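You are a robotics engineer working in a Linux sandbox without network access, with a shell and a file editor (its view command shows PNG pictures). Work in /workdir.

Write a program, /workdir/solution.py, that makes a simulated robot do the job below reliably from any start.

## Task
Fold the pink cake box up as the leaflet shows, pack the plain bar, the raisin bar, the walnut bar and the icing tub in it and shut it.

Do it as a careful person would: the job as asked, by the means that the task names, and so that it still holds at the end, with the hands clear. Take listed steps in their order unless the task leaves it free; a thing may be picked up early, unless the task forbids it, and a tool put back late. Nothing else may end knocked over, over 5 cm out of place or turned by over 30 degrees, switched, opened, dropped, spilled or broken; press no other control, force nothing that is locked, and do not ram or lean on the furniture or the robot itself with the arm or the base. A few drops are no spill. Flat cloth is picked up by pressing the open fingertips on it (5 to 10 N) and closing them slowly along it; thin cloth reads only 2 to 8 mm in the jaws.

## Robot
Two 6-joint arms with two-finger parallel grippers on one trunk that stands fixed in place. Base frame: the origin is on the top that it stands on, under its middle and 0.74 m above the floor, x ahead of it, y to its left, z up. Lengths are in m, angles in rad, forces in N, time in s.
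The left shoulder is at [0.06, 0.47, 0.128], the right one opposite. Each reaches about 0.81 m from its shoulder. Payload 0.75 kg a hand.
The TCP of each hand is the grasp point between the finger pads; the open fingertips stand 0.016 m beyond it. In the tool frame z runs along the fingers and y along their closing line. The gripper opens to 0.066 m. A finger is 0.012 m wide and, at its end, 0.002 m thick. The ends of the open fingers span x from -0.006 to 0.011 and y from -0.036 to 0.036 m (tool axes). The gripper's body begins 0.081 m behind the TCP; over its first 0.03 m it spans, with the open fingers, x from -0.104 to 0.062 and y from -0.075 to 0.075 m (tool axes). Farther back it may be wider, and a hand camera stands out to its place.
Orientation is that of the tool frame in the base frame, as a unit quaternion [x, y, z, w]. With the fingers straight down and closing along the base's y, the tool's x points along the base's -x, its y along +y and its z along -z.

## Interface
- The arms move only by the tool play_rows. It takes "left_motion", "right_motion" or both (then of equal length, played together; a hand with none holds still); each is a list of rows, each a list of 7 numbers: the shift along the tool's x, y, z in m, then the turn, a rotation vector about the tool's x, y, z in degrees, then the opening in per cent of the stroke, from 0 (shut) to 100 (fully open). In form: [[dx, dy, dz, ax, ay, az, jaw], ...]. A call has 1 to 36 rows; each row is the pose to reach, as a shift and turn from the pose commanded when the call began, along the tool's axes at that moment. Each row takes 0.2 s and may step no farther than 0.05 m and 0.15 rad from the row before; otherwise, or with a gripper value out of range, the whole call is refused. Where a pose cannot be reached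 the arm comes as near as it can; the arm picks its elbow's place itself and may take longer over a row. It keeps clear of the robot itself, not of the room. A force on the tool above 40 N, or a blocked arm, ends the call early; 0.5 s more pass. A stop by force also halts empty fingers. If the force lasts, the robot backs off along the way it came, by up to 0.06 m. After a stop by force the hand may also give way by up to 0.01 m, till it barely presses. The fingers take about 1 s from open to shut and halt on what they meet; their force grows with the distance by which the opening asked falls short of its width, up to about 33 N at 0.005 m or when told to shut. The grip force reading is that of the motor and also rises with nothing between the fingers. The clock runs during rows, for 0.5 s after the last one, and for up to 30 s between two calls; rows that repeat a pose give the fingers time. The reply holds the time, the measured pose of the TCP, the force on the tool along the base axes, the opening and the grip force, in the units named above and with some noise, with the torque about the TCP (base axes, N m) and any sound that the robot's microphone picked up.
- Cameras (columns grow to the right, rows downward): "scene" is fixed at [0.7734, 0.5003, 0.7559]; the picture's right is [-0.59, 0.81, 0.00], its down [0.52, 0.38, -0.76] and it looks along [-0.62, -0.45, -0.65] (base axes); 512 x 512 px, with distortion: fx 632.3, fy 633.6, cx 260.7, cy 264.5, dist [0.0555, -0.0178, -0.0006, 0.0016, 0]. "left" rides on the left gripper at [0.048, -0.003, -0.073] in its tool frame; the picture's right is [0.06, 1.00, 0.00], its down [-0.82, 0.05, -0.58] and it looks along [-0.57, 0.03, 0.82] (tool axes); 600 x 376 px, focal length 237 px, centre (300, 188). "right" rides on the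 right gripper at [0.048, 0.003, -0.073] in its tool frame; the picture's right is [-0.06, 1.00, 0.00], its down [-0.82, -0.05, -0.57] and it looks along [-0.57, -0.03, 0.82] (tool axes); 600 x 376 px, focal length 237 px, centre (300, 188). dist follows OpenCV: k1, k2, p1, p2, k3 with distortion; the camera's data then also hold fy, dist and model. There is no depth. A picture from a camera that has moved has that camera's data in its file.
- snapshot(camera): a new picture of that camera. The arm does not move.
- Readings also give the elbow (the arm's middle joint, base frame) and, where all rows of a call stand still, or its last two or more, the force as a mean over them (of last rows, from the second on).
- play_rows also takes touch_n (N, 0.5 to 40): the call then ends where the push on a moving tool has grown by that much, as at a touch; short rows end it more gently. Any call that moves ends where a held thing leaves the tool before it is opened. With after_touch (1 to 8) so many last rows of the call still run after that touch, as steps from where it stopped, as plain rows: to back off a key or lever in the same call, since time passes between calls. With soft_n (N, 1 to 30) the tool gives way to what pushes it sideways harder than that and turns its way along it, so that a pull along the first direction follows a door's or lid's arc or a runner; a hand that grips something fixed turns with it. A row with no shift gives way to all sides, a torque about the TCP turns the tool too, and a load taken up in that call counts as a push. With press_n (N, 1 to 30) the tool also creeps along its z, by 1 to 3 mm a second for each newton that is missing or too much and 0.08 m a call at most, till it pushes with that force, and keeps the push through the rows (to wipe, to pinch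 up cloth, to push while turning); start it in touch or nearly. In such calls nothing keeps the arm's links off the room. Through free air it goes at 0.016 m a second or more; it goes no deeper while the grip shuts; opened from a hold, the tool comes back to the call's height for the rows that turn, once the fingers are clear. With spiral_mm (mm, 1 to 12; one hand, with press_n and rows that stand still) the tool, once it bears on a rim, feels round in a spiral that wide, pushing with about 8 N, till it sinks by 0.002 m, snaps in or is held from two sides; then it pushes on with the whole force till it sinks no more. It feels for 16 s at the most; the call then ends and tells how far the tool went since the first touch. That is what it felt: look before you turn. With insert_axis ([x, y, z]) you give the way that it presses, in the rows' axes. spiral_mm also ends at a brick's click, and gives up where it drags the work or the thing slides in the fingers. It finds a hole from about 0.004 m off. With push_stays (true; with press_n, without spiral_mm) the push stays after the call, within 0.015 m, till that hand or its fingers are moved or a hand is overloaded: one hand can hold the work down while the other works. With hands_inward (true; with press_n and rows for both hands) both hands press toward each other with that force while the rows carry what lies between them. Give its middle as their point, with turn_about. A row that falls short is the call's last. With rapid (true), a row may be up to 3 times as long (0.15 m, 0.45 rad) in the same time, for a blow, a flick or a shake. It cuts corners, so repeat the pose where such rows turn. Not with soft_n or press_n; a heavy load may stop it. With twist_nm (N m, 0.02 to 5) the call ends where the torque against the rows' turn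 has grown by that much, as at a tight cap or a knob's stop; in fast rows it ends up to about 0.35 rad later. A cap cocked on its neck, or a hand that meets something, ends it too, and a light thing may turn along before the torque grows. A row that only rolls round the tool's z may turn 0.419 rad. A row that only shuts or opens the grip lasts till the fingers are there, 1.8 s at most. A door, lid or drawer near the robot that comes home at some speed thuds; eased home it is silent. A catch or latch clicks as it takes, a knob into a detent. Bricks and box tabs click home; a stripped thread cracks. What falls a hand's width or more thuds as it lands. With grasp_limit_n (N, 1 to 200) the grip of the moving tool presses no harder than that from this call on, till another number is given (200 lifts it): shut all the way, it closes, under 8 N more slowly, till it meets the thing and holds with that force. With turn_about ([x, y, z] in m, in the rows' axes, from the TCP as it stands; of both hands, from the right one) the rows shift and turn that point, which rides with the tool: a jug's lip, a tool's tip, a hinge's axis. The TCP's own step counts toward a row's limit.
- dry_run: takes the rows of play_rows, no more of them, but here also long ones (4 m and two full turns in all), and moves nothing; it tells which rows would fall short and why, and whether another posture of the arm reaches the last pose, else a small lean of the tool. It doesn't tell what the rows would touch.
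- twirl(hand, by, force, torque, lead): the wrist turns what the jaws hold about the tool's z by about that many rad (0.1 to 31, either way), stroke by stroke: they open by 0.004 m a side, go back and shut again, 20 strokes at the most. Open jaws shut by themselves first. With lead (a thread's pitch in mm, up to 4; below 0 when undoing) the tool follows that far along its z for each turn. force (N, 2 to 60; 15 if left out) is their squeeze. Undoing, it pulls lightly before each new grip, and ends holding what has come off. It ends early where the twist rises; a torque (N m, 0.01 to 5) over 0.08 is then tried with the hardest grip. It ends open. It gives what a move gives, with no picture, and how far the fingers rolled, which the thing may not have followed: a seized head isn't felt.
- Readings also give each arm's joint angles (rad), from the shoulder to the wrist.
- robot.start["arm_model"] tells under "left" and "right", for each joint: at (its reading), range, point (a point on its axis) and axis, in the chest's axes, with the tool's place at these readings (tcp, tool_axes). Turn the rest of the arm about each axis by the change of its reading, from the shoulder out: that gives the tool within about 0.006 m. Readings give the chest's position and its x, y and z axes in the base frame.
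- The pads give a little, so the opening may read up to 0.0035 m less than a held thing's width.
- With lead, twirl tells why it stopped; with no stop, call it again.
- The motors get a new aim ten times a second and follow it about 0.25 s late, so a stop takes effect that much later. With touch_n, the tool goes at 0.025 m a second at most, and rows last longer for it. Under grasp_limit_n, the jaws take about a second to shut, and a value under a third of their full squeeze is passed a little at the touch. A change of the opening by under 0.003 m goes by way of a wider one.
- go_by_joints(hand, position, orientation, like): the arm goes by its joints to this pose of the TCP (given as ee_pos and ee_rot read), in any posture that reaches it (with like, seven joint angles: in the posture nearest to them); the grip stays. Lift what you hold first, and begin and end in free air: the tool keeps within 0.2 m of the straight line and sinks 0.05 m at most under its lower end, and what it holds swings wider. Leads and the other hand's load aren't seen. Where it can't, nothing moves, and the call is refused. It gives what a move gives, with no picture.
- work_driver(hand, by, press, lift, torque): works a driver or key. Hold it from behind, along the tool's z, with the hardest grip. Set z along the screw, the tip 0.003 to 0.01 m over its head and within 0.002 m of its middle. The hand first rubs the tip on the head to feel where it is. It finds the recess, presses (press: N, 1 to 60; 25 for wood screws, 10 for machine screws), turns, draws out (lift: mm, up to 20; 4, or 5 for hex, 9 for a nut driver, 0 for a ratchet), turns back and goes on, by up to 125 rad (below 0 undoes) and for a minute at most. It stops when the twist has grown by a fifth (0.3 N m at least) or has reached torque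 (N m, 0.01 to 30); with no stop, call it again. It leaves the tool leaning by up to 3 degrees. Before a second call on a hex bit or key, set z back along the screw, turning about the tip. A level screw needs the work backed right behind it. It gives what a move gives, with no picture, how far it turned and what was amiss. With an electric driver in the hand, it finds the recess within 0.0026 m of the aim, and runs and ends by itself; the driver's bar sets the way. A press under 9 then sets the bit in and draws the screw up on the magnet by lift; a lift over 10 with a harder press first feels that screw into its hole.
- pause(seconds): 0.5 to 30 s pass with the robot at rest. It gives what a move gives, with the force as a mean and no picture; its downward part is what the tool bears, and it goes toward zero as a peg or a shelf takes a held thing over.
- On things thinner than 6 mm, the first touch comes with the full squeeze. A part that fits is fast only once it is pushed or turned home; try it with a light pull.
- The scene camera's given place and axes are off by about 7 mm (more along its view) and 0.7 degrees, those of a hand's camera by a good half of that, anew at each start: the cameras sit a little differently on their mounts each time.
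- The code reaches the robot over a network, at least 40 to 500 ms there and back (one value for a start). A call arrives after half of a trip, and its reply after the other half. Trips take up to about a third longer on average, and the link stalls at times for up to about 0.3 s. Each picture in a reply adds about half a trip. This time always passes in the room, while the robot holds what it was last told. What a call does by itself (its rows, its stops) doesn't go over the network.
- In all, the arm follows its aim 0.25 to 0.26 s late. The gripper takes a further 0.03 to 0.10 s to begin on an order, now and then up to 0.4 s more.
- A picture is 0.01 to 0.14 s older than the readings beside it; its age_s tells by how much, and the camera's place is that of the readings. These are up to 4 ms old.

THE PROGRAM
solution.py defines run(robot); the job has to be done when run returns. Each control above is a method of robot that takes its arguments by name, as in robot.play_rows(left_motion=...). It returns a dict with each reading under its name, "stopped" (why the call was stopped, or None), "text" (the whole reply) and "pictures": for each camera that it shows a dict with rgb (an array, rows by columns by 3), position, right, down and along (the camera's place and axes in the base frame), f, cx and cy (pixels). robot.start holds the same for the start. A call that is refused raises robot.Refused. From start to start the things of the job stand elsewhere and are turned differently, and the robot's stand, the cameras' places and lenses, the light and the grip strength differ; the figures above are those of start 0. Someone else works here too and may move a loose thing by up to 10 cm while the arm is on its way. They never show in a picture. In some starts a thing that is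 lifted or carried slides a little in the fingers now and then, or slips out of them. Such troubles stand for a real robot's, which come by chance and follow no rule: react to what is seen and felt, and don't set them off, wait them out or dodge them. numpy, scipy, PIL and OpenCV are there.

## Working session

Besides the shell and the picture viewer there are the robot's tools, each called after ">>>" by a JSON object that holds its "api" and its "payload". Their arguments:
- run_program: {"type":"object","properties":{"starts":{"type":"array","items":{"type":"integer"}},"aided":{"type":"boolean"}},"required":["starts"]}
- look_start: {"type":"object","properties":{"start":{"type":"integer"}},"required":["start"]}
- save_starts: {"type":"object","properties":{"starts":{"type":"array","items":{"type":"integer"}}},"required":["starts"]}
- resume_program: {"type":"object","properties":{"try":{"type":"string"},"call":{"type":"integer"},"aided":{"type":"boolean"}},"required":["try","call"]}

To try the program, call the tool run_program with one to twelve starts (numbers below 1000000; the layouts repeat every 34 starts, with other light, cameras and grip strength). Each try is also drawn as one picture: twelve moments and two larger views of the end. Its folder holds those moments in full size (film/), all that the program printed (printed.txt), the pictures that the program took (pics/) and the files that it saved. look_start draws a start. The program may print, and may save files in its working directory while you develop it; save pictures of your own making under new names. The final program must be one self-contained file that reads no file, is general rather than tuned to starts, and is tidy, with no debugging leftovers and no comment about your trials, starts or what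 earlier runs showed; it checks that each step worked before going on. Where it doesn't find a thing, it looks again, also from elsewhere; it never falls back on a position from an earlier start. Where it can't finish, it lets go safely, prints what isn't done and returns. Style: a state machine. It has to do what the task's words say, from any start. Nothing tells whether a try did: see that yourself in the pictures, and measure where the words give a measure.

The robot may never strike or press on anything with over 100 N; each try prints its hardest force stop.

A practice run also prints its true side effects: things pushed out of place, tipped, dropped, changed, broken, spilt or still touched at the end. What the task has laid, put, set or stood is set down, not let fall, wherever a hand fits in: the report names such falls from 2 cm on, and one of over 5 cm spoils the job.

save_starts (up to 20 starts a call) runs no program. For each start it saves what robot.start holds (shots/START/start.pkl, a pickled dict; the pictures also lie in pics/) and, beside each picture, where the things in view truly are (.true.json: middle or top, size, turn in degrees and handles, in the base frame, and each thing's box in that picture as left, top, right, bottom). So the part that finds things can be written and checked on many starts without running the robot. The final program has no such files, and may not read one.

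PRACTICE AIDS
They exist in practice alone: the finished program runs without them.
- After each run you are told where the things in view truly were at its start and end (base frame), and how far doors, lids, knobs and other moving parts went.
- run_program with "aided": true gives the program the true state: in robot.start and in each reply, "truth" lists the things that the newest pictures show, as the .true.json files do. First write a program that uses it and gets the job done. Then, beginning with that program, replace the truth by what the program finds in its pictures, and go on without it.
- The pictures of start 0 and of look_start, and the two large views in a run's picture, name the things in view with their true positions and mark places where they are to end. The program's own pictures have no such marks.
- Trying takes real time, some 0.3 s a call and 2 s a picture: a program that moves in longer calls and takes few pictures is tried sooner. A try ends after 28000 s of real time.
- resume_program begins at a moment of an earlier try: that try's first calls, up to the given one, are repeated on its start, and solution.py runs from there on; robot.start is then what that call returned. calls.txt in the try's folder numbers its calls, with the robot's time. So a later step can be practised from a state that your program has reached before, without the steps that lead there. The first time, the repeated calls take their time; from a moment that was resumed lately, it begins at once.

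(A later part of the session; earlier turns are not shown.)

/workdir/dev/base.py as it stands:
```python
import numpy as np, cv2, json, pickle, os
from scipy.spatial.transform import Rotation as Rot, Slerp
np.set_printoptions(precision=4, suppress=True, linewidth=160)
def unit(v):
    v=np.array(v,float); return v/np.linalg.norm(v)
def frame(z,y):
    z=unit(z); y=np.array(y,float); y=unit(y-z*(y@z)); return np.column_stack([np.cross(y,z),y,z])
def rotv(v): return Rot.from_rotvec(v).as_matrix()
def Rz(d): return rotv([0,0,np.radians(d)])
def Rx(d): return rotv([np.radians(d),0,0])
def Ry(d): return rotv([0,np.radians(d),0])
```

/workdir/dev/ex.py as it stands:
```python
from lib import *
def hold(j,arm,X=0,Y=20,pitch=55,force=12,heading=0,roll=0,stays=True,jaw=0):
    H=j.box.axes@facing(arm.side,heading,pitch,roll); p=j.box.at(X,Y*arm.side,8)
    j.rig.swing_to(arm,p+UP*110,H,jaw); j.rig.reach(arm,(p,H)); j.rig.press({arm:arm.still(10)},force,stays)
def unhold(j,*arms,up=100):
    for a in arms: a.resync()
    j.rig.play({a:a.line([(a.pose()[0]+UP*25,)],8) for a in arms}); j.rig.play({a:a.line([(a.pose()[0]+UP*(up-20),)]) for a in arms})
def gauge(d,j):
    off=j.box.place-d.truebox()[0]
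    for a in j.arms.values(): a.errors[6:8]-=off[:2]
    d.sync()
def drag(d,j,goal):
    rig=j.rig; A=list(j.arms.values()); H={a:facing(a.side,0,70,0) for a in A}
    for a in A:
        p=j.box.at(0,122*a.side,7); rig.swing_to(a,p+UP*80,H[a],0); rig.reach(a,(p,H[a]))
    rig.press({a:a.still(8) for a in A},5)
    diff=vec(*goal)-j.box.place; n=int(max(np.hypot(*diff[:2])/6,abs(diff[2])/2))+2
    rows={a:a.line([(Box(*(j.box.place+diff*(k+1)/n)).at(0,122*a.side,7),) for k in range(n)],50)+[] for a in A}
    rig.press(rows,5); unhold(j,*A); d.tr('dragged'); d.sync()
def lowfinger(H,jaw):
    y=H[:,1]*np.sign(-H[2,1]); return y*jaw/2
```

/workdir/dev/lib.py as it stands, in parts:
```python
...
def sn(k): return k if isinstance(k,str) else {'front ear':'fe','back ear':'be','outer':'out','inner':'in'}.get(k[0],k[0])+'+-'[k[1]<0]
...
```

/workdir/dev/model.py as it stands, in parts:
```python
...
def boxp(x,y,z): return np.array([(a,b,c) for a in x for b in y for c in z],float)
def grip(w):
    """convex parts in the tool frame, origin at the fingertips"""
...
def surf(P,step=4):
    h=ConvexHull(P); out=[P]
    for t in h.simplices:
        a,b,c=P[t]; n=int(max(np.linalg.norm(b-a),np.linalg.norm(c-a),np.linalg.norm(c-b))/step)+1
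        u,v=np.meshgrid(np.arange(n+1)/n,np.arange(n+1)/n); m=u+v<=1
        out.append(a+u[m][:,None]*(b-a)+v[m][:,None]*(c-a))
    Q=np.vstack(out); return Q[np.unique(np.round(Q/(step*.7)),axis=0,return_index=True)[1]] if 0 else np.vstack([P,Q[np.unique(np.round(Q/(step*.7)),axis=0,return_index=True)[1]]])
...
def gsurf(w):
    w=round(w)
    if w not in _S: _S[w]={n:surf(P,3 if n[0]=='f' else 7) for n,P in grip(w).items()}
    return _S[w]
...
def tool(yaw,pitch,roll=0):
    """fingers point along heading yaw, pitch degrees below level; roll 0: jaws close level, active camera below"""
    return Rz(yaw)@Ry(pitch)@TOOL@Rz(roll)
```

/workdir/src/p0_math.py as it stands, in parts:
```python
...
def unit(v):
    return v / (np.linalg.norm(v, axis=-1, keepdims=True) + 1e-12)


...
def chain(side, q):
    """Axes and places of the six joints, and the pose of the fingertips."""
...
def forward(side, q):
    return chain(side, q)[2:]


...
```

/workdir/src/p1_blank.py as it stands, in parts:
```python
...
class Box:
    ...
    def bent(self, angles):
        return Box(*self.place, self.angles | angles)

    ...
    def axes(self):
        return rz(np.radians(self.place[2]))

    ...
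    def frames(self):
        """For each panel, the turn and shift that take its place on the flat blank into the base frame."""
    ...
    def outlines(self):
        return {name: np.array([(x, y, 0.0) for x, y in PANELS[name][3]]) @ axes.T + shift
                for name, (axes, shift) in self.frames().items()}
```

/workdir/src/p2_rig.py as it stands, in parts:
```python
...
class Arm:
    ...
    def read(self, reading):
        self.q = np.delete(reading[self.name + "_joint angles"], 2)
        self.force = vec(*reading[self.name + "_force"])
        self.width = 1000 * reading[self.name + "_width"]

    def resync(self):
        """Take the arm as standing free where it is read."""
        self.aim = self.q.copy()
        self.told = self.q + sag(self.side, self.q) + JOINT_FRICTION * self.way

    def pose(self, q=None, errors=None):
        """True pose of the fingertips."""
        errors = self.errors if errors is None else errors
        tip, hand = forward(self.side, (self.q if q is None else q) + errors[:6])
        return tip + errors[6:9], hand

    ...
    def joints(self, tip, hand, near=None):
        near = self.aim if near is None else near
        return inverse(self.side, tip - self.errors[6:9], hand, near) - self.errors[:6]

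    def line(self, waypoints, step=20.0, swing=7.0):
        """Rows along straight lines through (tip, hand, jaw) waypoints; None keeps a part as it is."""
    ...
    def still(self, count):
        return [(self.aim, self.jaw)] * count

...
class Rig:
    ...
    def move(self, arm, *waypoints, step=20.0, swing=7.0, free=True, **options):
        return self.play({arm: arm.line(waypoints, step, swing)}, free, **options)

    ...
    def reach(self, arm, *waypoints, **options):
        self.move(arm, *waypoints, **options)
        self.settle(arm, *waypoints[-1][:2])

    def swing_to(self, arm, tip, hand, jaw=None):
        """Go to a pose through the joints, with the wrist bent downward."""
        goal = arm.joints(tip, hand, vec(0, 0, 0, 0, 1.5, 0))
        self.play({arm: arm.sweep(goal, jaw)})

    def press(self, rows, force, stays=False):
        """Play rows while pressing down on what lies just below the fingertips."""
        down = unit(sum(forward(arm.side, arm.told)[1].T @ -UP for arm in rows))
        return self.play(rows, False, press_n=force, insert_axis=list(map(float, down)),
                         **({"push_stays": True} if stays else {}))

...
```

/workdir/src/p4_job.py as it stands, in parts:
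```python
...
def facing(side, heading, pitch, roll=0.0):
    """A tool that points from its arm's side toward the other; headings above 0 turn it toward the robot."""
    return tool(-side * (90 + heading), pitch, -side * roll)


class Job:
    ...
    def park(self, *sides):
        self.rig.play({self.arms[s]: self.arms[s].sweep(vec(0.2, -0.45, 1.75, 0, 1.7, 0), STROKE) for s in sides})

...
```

>>> {"api": "resume_program", "payload": {"try": "017_start18", "call": 36, "aided": true}}

```text
start 18: the program ran to its end; ended at 148 s after 36 calls; force stops 0; side effects: cake box is still touched; picture: runs/018_start18/film.png
truly, at the start (base frame, m): pink cake box middle [0.25, -0.026, 0.001], turned 84.0 degrees; plain bar middle [0.277, 0.312, 0.02], turned 93.0 degrees; pink cake box inside top [0.246, -0.026, 0.002], turned 84.0 degrees; raisin bar middle [0.205, 0.324, 0.02], turned 85.0 degrees; walnut bar middle [0.133, 0.312, 0.02], turned 94.0 degrees; icing tub middle [0.064, 0.317, 0.021], turned 90.0 degrees; small cutting board middle [0.172, 0.317, 0.005], turned 90.0 degrees; pink cake box right inner wall middle [0.268, 0.158, 0.001], turned to 0.0 degrees (shut 90.0, open 0.0); pink cake box right wall top middle [0.265, 0.128, 0.001], turned to 0.0 degrees (shut 90.0, open 0.0); pink cake box left inner wall middle [0.231, -0.211, 0.001], turned to 0.0 degrees (shut 90.0, open 0.0); pink cake box left front ear middle [0.325, -0.155, 0.001], turned to -0.0 degrees (shut 90.0, open 0.0); pink cake box right outer wall middle [0.262, 0.097, 0.001], turned to 0.0 degrees (shut 90.0, open 0.0); pink cake box left wall top middle [0.234, -0.181, 0.001], turned to 0.0 degrees (shut 90.0, open 0.0); pink cake box right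 front ear middle [0.349, 0.085, 0.001], turned to -0.0 degrees (shut 90.0, open 0.0); pink cake box right back ear middle [0.174, 0.102, 0.001], turned to 0.0 degrees (shut 90.0, open 0.0); pink cake box left outer wall middle [0.237, -0.15, 0.001], turned to 0.0 degrees (shut 90.0, open 0.0)
truly, at the end (base frame, m): pink cake box middle [0.281, -0.097, 0.001], turned 84.0 degrees; plain bar middle [0.277, 0.312, 0.02], turned 93.0 degrees; pink cake box inside top [0.277, -0.097, 0.002], turned 84.0 degrees; raisin bar middle [0.205, 0.324, 0.02], turned 85.0 degrees; walnut bar middle [0.133, 0.312, 0.02], turned 94.0 degrees; icing tub middle [0.064, 0.317, 0.021], turned 90.0 degrees; pink cake box right outer wall middle [0.295, 0.027, 0.001], turned to 0.0 degrees (shut 90.0, open 0.0); pink cake box front wall middle [0.345, -0.104, 0.029], turned to 82.6 degrees (shut 90.0, open 0.0); pink cake box right wall top middle [0.298, 0.057, 0.001], turned to 0.3 degrees (shut 90.0, open 0.0); pink cake box back wall middle [0.192, -0.087, 0.001], turned to 0.0 degrees (shut 90.0, open 0.0); pink cake box right front ear middle [0.365, 0.014, 0.027], turned to -13.7 degrees (shut 90.0, open 0.0); pink cake box left front ear middle [0.338, -0.224, 0.027], turned to -13.7 degrees (shut 90.0, open 0.0); pink cake box right inner wall middle [0.301, 0.087, 0.001], turned to -0.0 degrees (shut 90.0, open 0.0); pink cake box left outer wall middle [0.267, -0.221, 0.001], turned to 0.0 degrees (shut 90.0, open 0.0); pink cake box right lid wing middle [0.114, 0.031, 0.001], turned to 0.0 degrees (shut 90.0, open 0.0); pink cake box lid middle [0.104, -0.078, 0.001], turned to -0.0 degrees (shut 90.0, open 0.0)
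truly, parts that move: pink cake box right inner wall turns from 90 (shut) to 0 (open) degrees: 0 at the start, 0 to 0 on the way, -0 at the end; pink cake box right wall top turns from 90 (shut) to 0 (open) degrees: 0 at the start, 0 to 0.4 on the way, 0.3 at the end; pink cake box left inner wall turns from 90 (shut) to 0 (open) degrees: 0 at the start, 0 to 0 on the way, -0 at the end; pink cake box left front ear turns from 90 (shut) to 0 (open) degrees: -0 at the start, -28.1 to -0 on the way, -13.7 at the end; pink cake box right outer wall turns from 90 (shut) to 0 (open) degrees: 0 at the start, 0 to 0 on the way, 0 at the end; pink cake box left wall top turns from 90 (shut) to 0 (open) degrees: 0 at the start, 0 to 0.3 on the way, 0.2 at the end; pink cake box right front ear turns from 90 (shut) to 0 (open) degrees: -0 at the start, -28.1 to -0 on the way, -13.7 at the end; pink cake box right back ear turns from 90 (shut) to 0 (open) degrees: 0 at the start, 0 to 0 on the way, 0 at the end
[46] dragged box[286. -92.  -2.] 
MARK 48 dragged
[54] hold l tip[-10.8  45.8   5.2] F[-1.8  3.3 13.5] w0
MARK 54 held
[60] under box[283. -97.  -5.] front=8
[60]  r tip[112.6 -49.  -20.8] F[ 9.5 -3.  -2.4] w0
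[61] 20 box[281. -97.  -6.] front=45
[61]  r tip[ 94.7 -34.1  13.9] F[ 3.4 -1.6 -1.7] w0
[62] 50 box[281. -97.  -6.] front=70
[62]  r tip[ 74.3 -30.4  29.9] F[ 5.7  1.6 -2.4] w0
[63] 90 box[281. -97.  -6.] front=100
[63]  r tip[ 49.9 -30.8  46.1] F[ 5.9  1.2 -2. ] w0
[64] 110 box[281. -97.  -6.] front=116
[64]  r tip[ 34.8 -31.2  45.5] F[ 6.3  2.7 -2.7] w0
[65] 125 box[281. -97.  -6.] front=127
[65]  r tip[ 25.3 -31.3  41.5] F[ 5.6  4.1 -1.3] w0
[66] 135 box[281. -97.  -6.] front=135
[66]  r tip[ 16.8 -30.8  39.7] F[4.  3.4 0.9] w0
[67] 145 box[281. -97.  -6.] fe-=-2 fe+=-2 front=139
[67]  r tip[ 13.7 -30.8  36.1] F[5.4 3.6 0.9] w0
[68] 155 box[281. -97.  -6.] fe-=-13 fe+=-13 front=145
[68]  r tip[  9.4 -30.4  31.6] F[5.1 2.4 4. ] w0
[69] 165 box[281. -97.  -6.] fe-=-26 fe+=-26 front=150
[69]  r tip[  7.1 -30.1  27.5] F[ 2.  -1.  12.1] w0
MARK 70 over
[71] rest box[281. -97.  -6.] fe-=-14 fe+=-14 front=83
[72] rest10 box[281. -97.  -6.] fe-=-14 fe+=-14 front=83
```

```bash
cd /workdir
cd dev; cat > dry.py <<'E'
"""kinematic dry runs with clearances"""
from lib import *
from scipy.spatial import cKDTree,ConvexHull
import model
def cloud(arm,q,jaw):
    ax,pl,tip,H=chain(arm.side,q); G={n:P@H.T+tip for n,P in model.gsurf(jaw).items()}
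    u=unit(pl[3]-pl[2]); F=np.column_stack([u,ax[4],np.cross(u,ax[4])]); G['fore']=FORE@F.T+pl[2]
    return G
FORE=model.surf(model.boxp((0,315),(-28,28),(-22,22)),12)
def pancloud(box):
    return {sn(n):model.surf(np.vstack([P+s*.9*unit(np.cross(P[1]-P[0],P[2]-P[0])) for s in(1,-1)]),3) for n,P in box.outlines().items()}
class DryRig(Rig):
    def __init__(s,job,edge=365):
        st={}
        for n in('left','right'): st.update({n+'_joint angles':[.2,-.45,0,1.75,0,1.7,0],n+'_force':[0,0,0],n+'_width':.066})
        s.arms={k:Arm(k,st) for k in SIDES}; s.job=job; s.edge=edge; s.scene_pose=None; s.reply={'stopped':None}; s.worst={}; s.calls=0; s.panels=True; s.quiet=False
    def note(s,k,v):
        if v<s.worst.get(k,(1e9,))[0]: s.worst[k]=(v,s.calls)
    def play(s,rows,free=True,**o):
        s.calls+=1; n=max(map(len,rows.values()))
        pc={k:cKDTree(v) for k,v in pancloud(s.job.box).items()} if s.panels else {}
        for k in range(n):
            for a,own in rows.items():
                q,jaw=own[min(k,len(own)-1)]; t0,H0=forward(a.side,a.q); t1,H1=forward(a.side,q)
                s.note('step',50-np.linalg.norm(t1-t0)); s.note('dq',60-np.degrees(abs(q-a.q).max()))
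                a.q=a.aim=a.told=q; a.jaw=a.width=jaw
                m=np.minimum(q-JOINT_RANGE[:,0],JOINT_RANGE[:,1]-q); s.note(f'{a.name[0]}.q{m.argmin()}',np.degrees(m.min())); s.note(a.name[0]+'.sing',abs(np.degrees(q[4])))
            if k%2 and k<n-1: continue
            C={a:cloud(a,a.q,a.jaw) for a in s.arms.values()}; A,B=C.values(); t=cKDTree(np.vstack(list(B.values())))
            for nm,P in A.items(): s.note('hands.'+nm,t.query(P,distance_upper_bound=60)[0].min())
            for a in rows:
                for nm,P in C[a].items():
                    tag=a.name[0]+'.'+nm
                    if nm[0]!='f' or nm=='fore' : s.note(tag+'/table',np.where(P[:,0]>s.edge,np.hypot(P[:,0]-s.edge,np.maximum(P[:,2],0)),P[:,2]).min())
                    s.note(tag+'/pole',(np.hypot(P[:,0],P[:,1])-np.where(P[:,2]<100,50,20)).min())
                    if nm[0]!='f' or nm=='fore' or free:
                        for pn,t in pc.items():
                            if nm[0]=='f' and nm!='fore' and s.job.box.outlines()[[k for k in PANELS if sn(k)==pn][0]][:,2].max()<3: continue
                            s.note(tag+'/'+pn,t.query(P,distance_upper_bound=20)[0].min())
    def settle(s,*a,**k): pass
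    def pause(s,t): pass
    def look(s,arm=None): return None
    def report(s,tag,lim=12):
        print(tag,' '.join(f'{k}={v[0]:.0f}@{v[1]}' for k,v in s.worst.items() if v[0]<(lim if not k.startswith(('hands','step')) else 25 if k[0]=='h' else 3))); s.worst={}
    def draw(s,name,views=((0,25),(-90,10),(0,90)),sc=1.0):
        b=s.job.box; o=b.at(0,0,0); G=[{n:(P@chain(a.side,a.q)[3].T+chain(a.side,a.q)[2]-o)@b.axes for n,P in model.grip(a.jaw).items()} for a in s.arms.values()]
        A={n:(P-o)@b.axes for n,P in b.outlines().items()}
        im=np.hstack([model.draw(A,G,v,sc=sc,size=400,mid=(-20,0,70)) for v in views])
        if name: cv2.imwrite(f'/workdir/v/{name}.png',im)
        return im
class DrySpy:
    def __init__(s,j): s.j=j; s.n=0
    def tr(s,*a): pass
    def st(s,*a): pass
    def sync(s): pass
    def mark(s,tag=''): s.j.rig.report(tag)
def dry(edge=365,angles=None,y=-95):
    j=Job.__new__(Job); j.rig=DryRig(j,edge); j.arms=j.rig.arms; j.box=Box(edge-80,y,0,angles); j.edge=edge
    return DrySpy(j),j,j.rig,j.arms[LEFT],j.arms[RIGHT]
E
cat > st.py <<'E'
from ex import *
def follow(d,j,arm,wps,step=6,limit=25,**kw):
    """wps: (tag,tip in box frame,H in box frame,jaw,assumed angles)"""
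    b=j.box
    for tag,p,H,jaw,A in wps:
        j.box=b.bent(A); st=j.rig.move(arm,(b.at(*p),b.axes@H,jaw),step=step,free=False,**kw); d.tr(tag); d.st(arm,'   ') if getattr(d,'verbose',0) else 0
        if st or np.linalg.norm(arm.force)>limit: print('force',arm.force); return False
    return True
def front_wall(d,j):
    rig,L,R=j.rig,j.arms[LEFT],j.arms[RIGHT]; b=j.box
    H=facing(RIGHT,50,40,0)
    rig.swing_to(R,b.at(140,-25,70),b.axes@H,0); rig.reach(R,(b.at(135,-25,-18),b.axes@H),(b.at(116,-25,-14),b.axes@H))
    w=[]
    for a,r,p,act in((8,55,40,25),(35,50,40,55),(60,46,40,75),(90,44,40,100),(120,44,42,122),(140,44,45,137),(153,44,48,146)):
        w.append((a,vec(61+r*cos(a),-25,1+r*sin(a))+vec(sin(a),0,-cos(a))*5,facing(RIGHT,50,p,0),0,{'front':act}))
    follow(d,j,R,w); R.resync(); j.box=b.bent({'front':83}); rig.move(R,(b.at(50,-25,65),),(b.at(100,-45,90),),step=10,free=False); R.resync(); d.tr('rest')
def pry(d,j,arm,edge,heading,pitch=68,roll=90,depth=3):
    rig,b=j.rig,j.box; H=b.axes@tool(heading,pitch,roll); off=lowfinger(H,66); u=b.axes@vec(cos(heading),sin(heading),0); e=b.at(*edge,0)
    rig.swing_to(arm,e-u*7+UP*90-off,H,66); rig.reach(arm,(e-u*7+UP*4-off,H))
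    rig.press({arm:arm.still(10)},2); d.st(arm,'down'); z0=(arm.pose()[0]+off)[2]
    rig.press({arm:arm.line([(e+u*depth+UP*4-off,H)],0.8)},2); d.st(arm,f'in {(arm.pose()[0]+off-e)@u:.1f} z{(arm.pose()[0]+off)[2]:.1f}/{z0:.1f}'); d.tr()
    return H,off,u,e
def back_lift(d,j):
    rig,R=j.rig,j.arms[RIGHT]; b=j.box
    H,off,u,e=pry(d,j,R,(-223,-112),19,roll=ROLL)
    R.aim=R.joints(R.pose(R.aim)[0]*[1,1,0]+UP*R.pose()[0][2],H)
    w=[]
    for t in (2,5,10,18,28,38,48):
        A={'back':t,'lid':.62*t,('wing',-1):.2*t}; ax,sh=Box(0,0,0,A).frames()['wing',-1]
        p=ax@vec(-223+3,-112+1,-1)+sh; Hb=tool(19,68-max(0,t-10)*.9,ROLL)
        w.append((t,p-lowfinger(Hb,66),Hb,66,A))
    follow(d,j,R,w)
ROLL=90
E
cat > t_dry.py <<'E'
from dry import *
import st; from st import *
for edge in(365,308):
  for st.ROLL in(90,-90):
    d,j,rig,L,R=dry(edge)
    hold(j,L,-15,45,45,16); d.mark('hold'); front_wall(d,j); d.mark('front')
    j.park(RIGHT); back_lift(d,j); d.mark('back'); 
    if edge==365: im=rig.draw(None) if st.ROLL>0 else np.vstack([im,rig.draw(None)])
cv2.imwrite('/workdir/v/a.png',im)
E
python3 t_dry.py
```

```text
hold 
front 
back r.q5=-1@15 r.cam/tuck=11@23
hold 
front 
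back 
hold 
front 
back r.q5=10@15 r.cam/tuck=11@23
hold 
front 
back 
```

View /workdir/v/a.png

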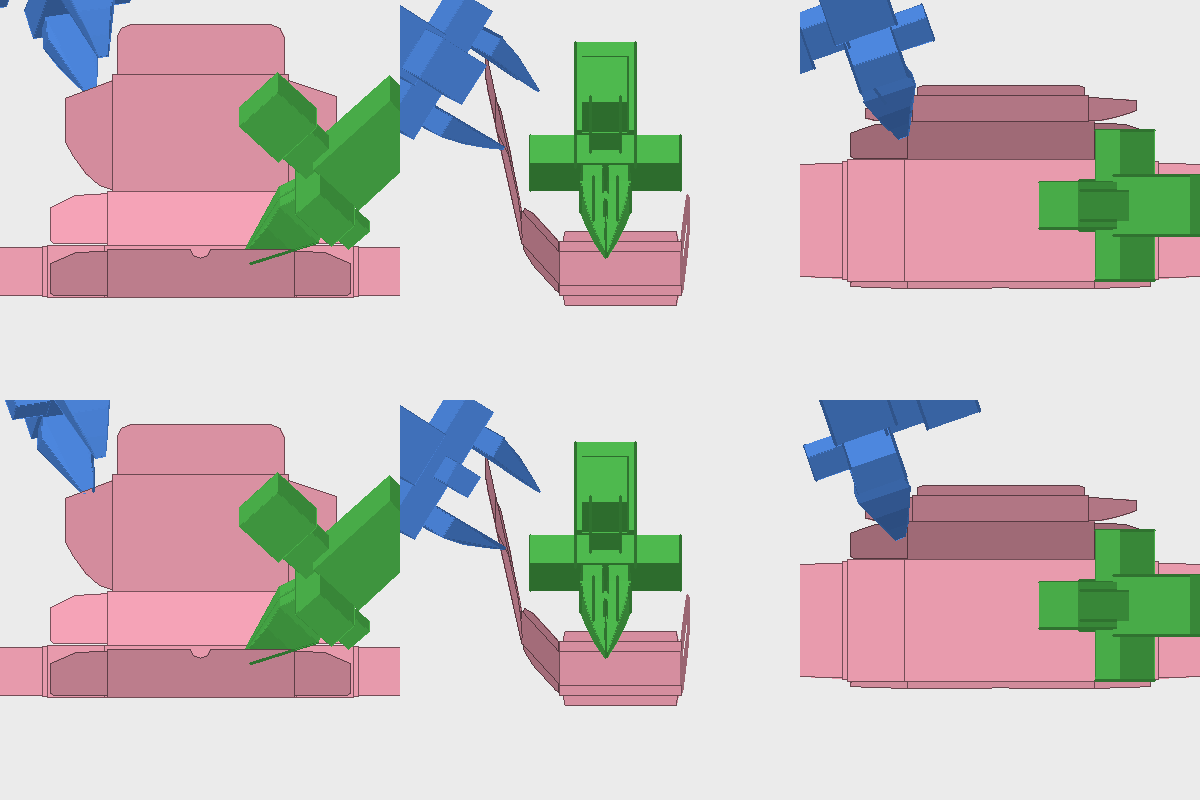

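```bash
cd /workdir; ls -la . src dev runs; wc -l src/* dev/*.py
```

```text
.:
total 60
drwxr-xr-x 11 agent agent 4096 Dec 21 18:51 .
drwxr-xr-x 22 root  root  4096 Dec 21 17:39 ..
drwxr-xr-x  2 agent agent 4096 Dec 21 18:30 __pycache__
drwxr-xr-x  2 agent agent 4096 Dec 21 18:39 cal
drwxr-xr-x  3 agent agent 4096 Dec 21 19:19 dev
-rw-r--r--  1 agent agent 1033 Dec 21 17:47 geo.py
drwxr-xr-x  2 agent agent 4096 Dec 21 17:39 pics
-rw-r--r--  1 agent agent 1096 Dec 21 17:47 rect.py
drwxr-xr-x 22 agent agent 4096 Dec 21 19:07 runs
drwxr-xr-x 36 agent agent 4096 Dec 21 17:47 shots
-rw-r--r--  1 agent agent  918 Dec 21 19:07 solution.py
drwxr-xr-x  2 agent agent 4096 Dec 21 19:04 src
drwxr-xr-x  3 agent agent 4096 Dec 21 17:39 start0
drwxr-xr-x  2 agent agent 4096 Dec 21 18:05 v

dev:
total 148
drwxr-xr-x  3 agent agent 4096 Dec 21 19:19 .
drwxr-xr-x 11 agent agent 4096 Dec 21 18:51 ..
drwxr-xr-x  2 agent agent 4096 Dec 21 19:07 __pycache__
-rw-r--r--  1 agent agent  527 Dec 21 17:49 base.py
-rw-r--r--  1 agent agent 3719 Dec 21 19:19 dry.py
-rw-r--r--  1 agent agent 1344 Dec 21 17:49 e1.py
-rw-r--r--  1 agent agent  855 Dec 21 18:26 e10.py
-rw-r--r--  1 agent agent 1018 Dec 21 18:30 e11.py
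-rw-r--r--  1 agent agent  888 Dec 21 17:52 e2.py
-rw-r--r--  1 agent agent 1187 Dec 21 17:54 e3.py
-rw-r--r--  1 agent agent 1062 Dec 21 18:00 e4.py
-rw-r--r--  1 agent agent  392 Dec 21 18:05 e5.py
-rw-r--r--  1 agent agent  877 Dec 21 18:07 e6.py
-rw-r--r--  1 agent agent  855 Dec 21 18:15 e7.py
-rw-r--r--  1 agent agent  365 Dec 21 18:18 e8.py
-rw-r--r--  1 agent agent  890 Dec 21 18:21 e9.py
-rw-r--r--  1 agent agent 1790 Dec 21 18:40 errfit.py
-rw-r--r--  1 agent agent 1171 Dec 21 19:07 ex.py
-rw-r--r--  1 agent agent 5354 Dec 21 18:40 fitcal.py
-rw-r--r--  1 agent agent 1989 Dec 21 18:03 kin.py
-rw-r--r--  1 agent agent 4038 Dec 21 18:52 lib.py
-rwxr-xr-x  1 agent agent  107 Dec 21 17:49 mk.sh
-rw-r--r--  1 agent agent 5859 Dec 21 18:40 model.py
-rw-r--r--  1 agent agent  983 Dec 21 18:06 prof.py
-rw-r--r--  1 agent agent 1775 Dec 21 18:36 servo.py
-rw-r--r--  1 agent agent 1144 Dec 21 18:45 servo2.py
-rwxr-xr-x  1 agent agent  831 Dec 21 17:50 show.py
-rw-r--r--  1 agent agent 2058 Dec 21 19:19 st.py
-rw-r--r--  1 agent agent  505 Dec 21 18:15 t.py
-rw-r--r--  1 agent agent  369 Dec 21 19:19 t_dry.py
-rw-r--r--  1 agent agent 1163 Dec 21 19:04 t_edge.py
-rw-r--r--  1 agent agent  537 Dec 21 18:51 t_scene.py
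-rw-r--r--  1 agent agent  896 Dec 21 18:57 t_tips.py
-rw-r--r--  1 agent agent 5205 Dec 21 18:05 xl.py

runs:
total 88
drwxr-xr-x 22 agent agent 4096 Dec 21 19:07 .
drwxr-xr-x 11 agent agent 4096 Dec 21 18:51 ..
drwxr-xr-x  4 agent agent 4096 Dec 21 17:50 003_start18
drwxr-xr-x  4 agent agent 4096 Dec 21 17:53 004_start18
drwxr-xr-x  4 agent agent 4096 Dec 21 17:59 005_start18
drwxr-xr-x  4 agent agent 4096 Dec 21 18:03 006_start18
drwxr-xr-x  4 agent agent 4096 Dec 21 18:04 007_start18
drwxr-xr-x  4 agent agent 4096 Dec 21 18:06 008_start18
drwxr-xr-x  4 agent agent 4096 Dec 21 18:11 009_start18
drwxr-xr-x  4 agent agent 4096 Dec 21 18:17 010_start18
drwxr-xr-x  4 agent agent 4096 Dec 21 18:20 011_start18
drwxr-xr-x  4 agent agent 4096 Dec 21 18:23 012_start18
drwxr-xr-x  4 agent agent 4096 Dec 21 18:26 013_start18
drwxr-xr-x  4 agent agent 4096 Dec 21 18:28 014_start18
drwxr-xr-x  4 agent agent 4096 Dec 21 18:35 015_start1
drwxr-xr-x  4 agent agent 4096 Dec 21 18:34 015_start2
drwxr-xr-x  4 agent agent 4096 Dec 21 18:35 015_start5
drwxr-xr-x  4 agent agent 4096 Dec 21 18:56 016_start10
drwxr-xr-x  4 agent agent 4096 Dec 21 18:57 016_start18
drwxr-xr-x  4 agent agent 4096 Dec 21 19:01 017_start18
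drwxr-xr-x  4 agent agent 4096 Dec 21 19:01 017_start27
drwxr-xr-x  4 agent agent 4096 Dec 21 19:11 018_start18

src:
total 44
drwxr-xr-x  2 agent agent  4096 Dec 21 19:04 .
drwxr-xr-x 11 agent agent  4096 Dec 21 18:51 ..
-rw-r--r--  1 agent agent  3844 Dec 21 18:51 p0_math.py
-rw-r--r--  1 agent agent  3412 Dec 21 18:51 p1_blank.py
-rw-r--r--  1 agent agent  8094 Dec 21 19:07 p2_rig.py
-rw-r--r--  1 agent agent 12664 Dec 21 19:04 p3_vision.py
-rw-r--r--  1 agent agent  2230 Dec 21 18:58 p4_job.py
  112 src/p0_math.py
   79 src/p1_blank.py
  176 src/p2_rig.py
  223 src/p3_vision.py
   50 src/p4_job.py
   11 dev/base.py
   59 dev/dry.py
   23 dev/e1.py
   15 dev/e10.py
   19 dev/e11.py
   18 dev/e2.py
   22 dev/e3.py
   19 dev/e4.py
   11 dev/e5.py
   17 dev/e6.py
   19 dev/e7.py
    9 dev/e8.py
   18 dev/e9.py
   33 dev/errfit.py
   21 dev/ex.py
   78 dev/fitcal.py
   33 dev/kin.py
   58 dev/lib.py
  107 dev/model.py
   19 dev/prof.py
   31 dev/servo.py
   24 dev/servo2.py
   18 dev/show.py
   33 dev/st.py
    8 dev/t.py
    9 dev/t_dry.py
   16 dev/t_edge.py
    7 dev/t_scene.py
   16 dev/t_tips.py
   99 dev/xl.py
 1510 total
```

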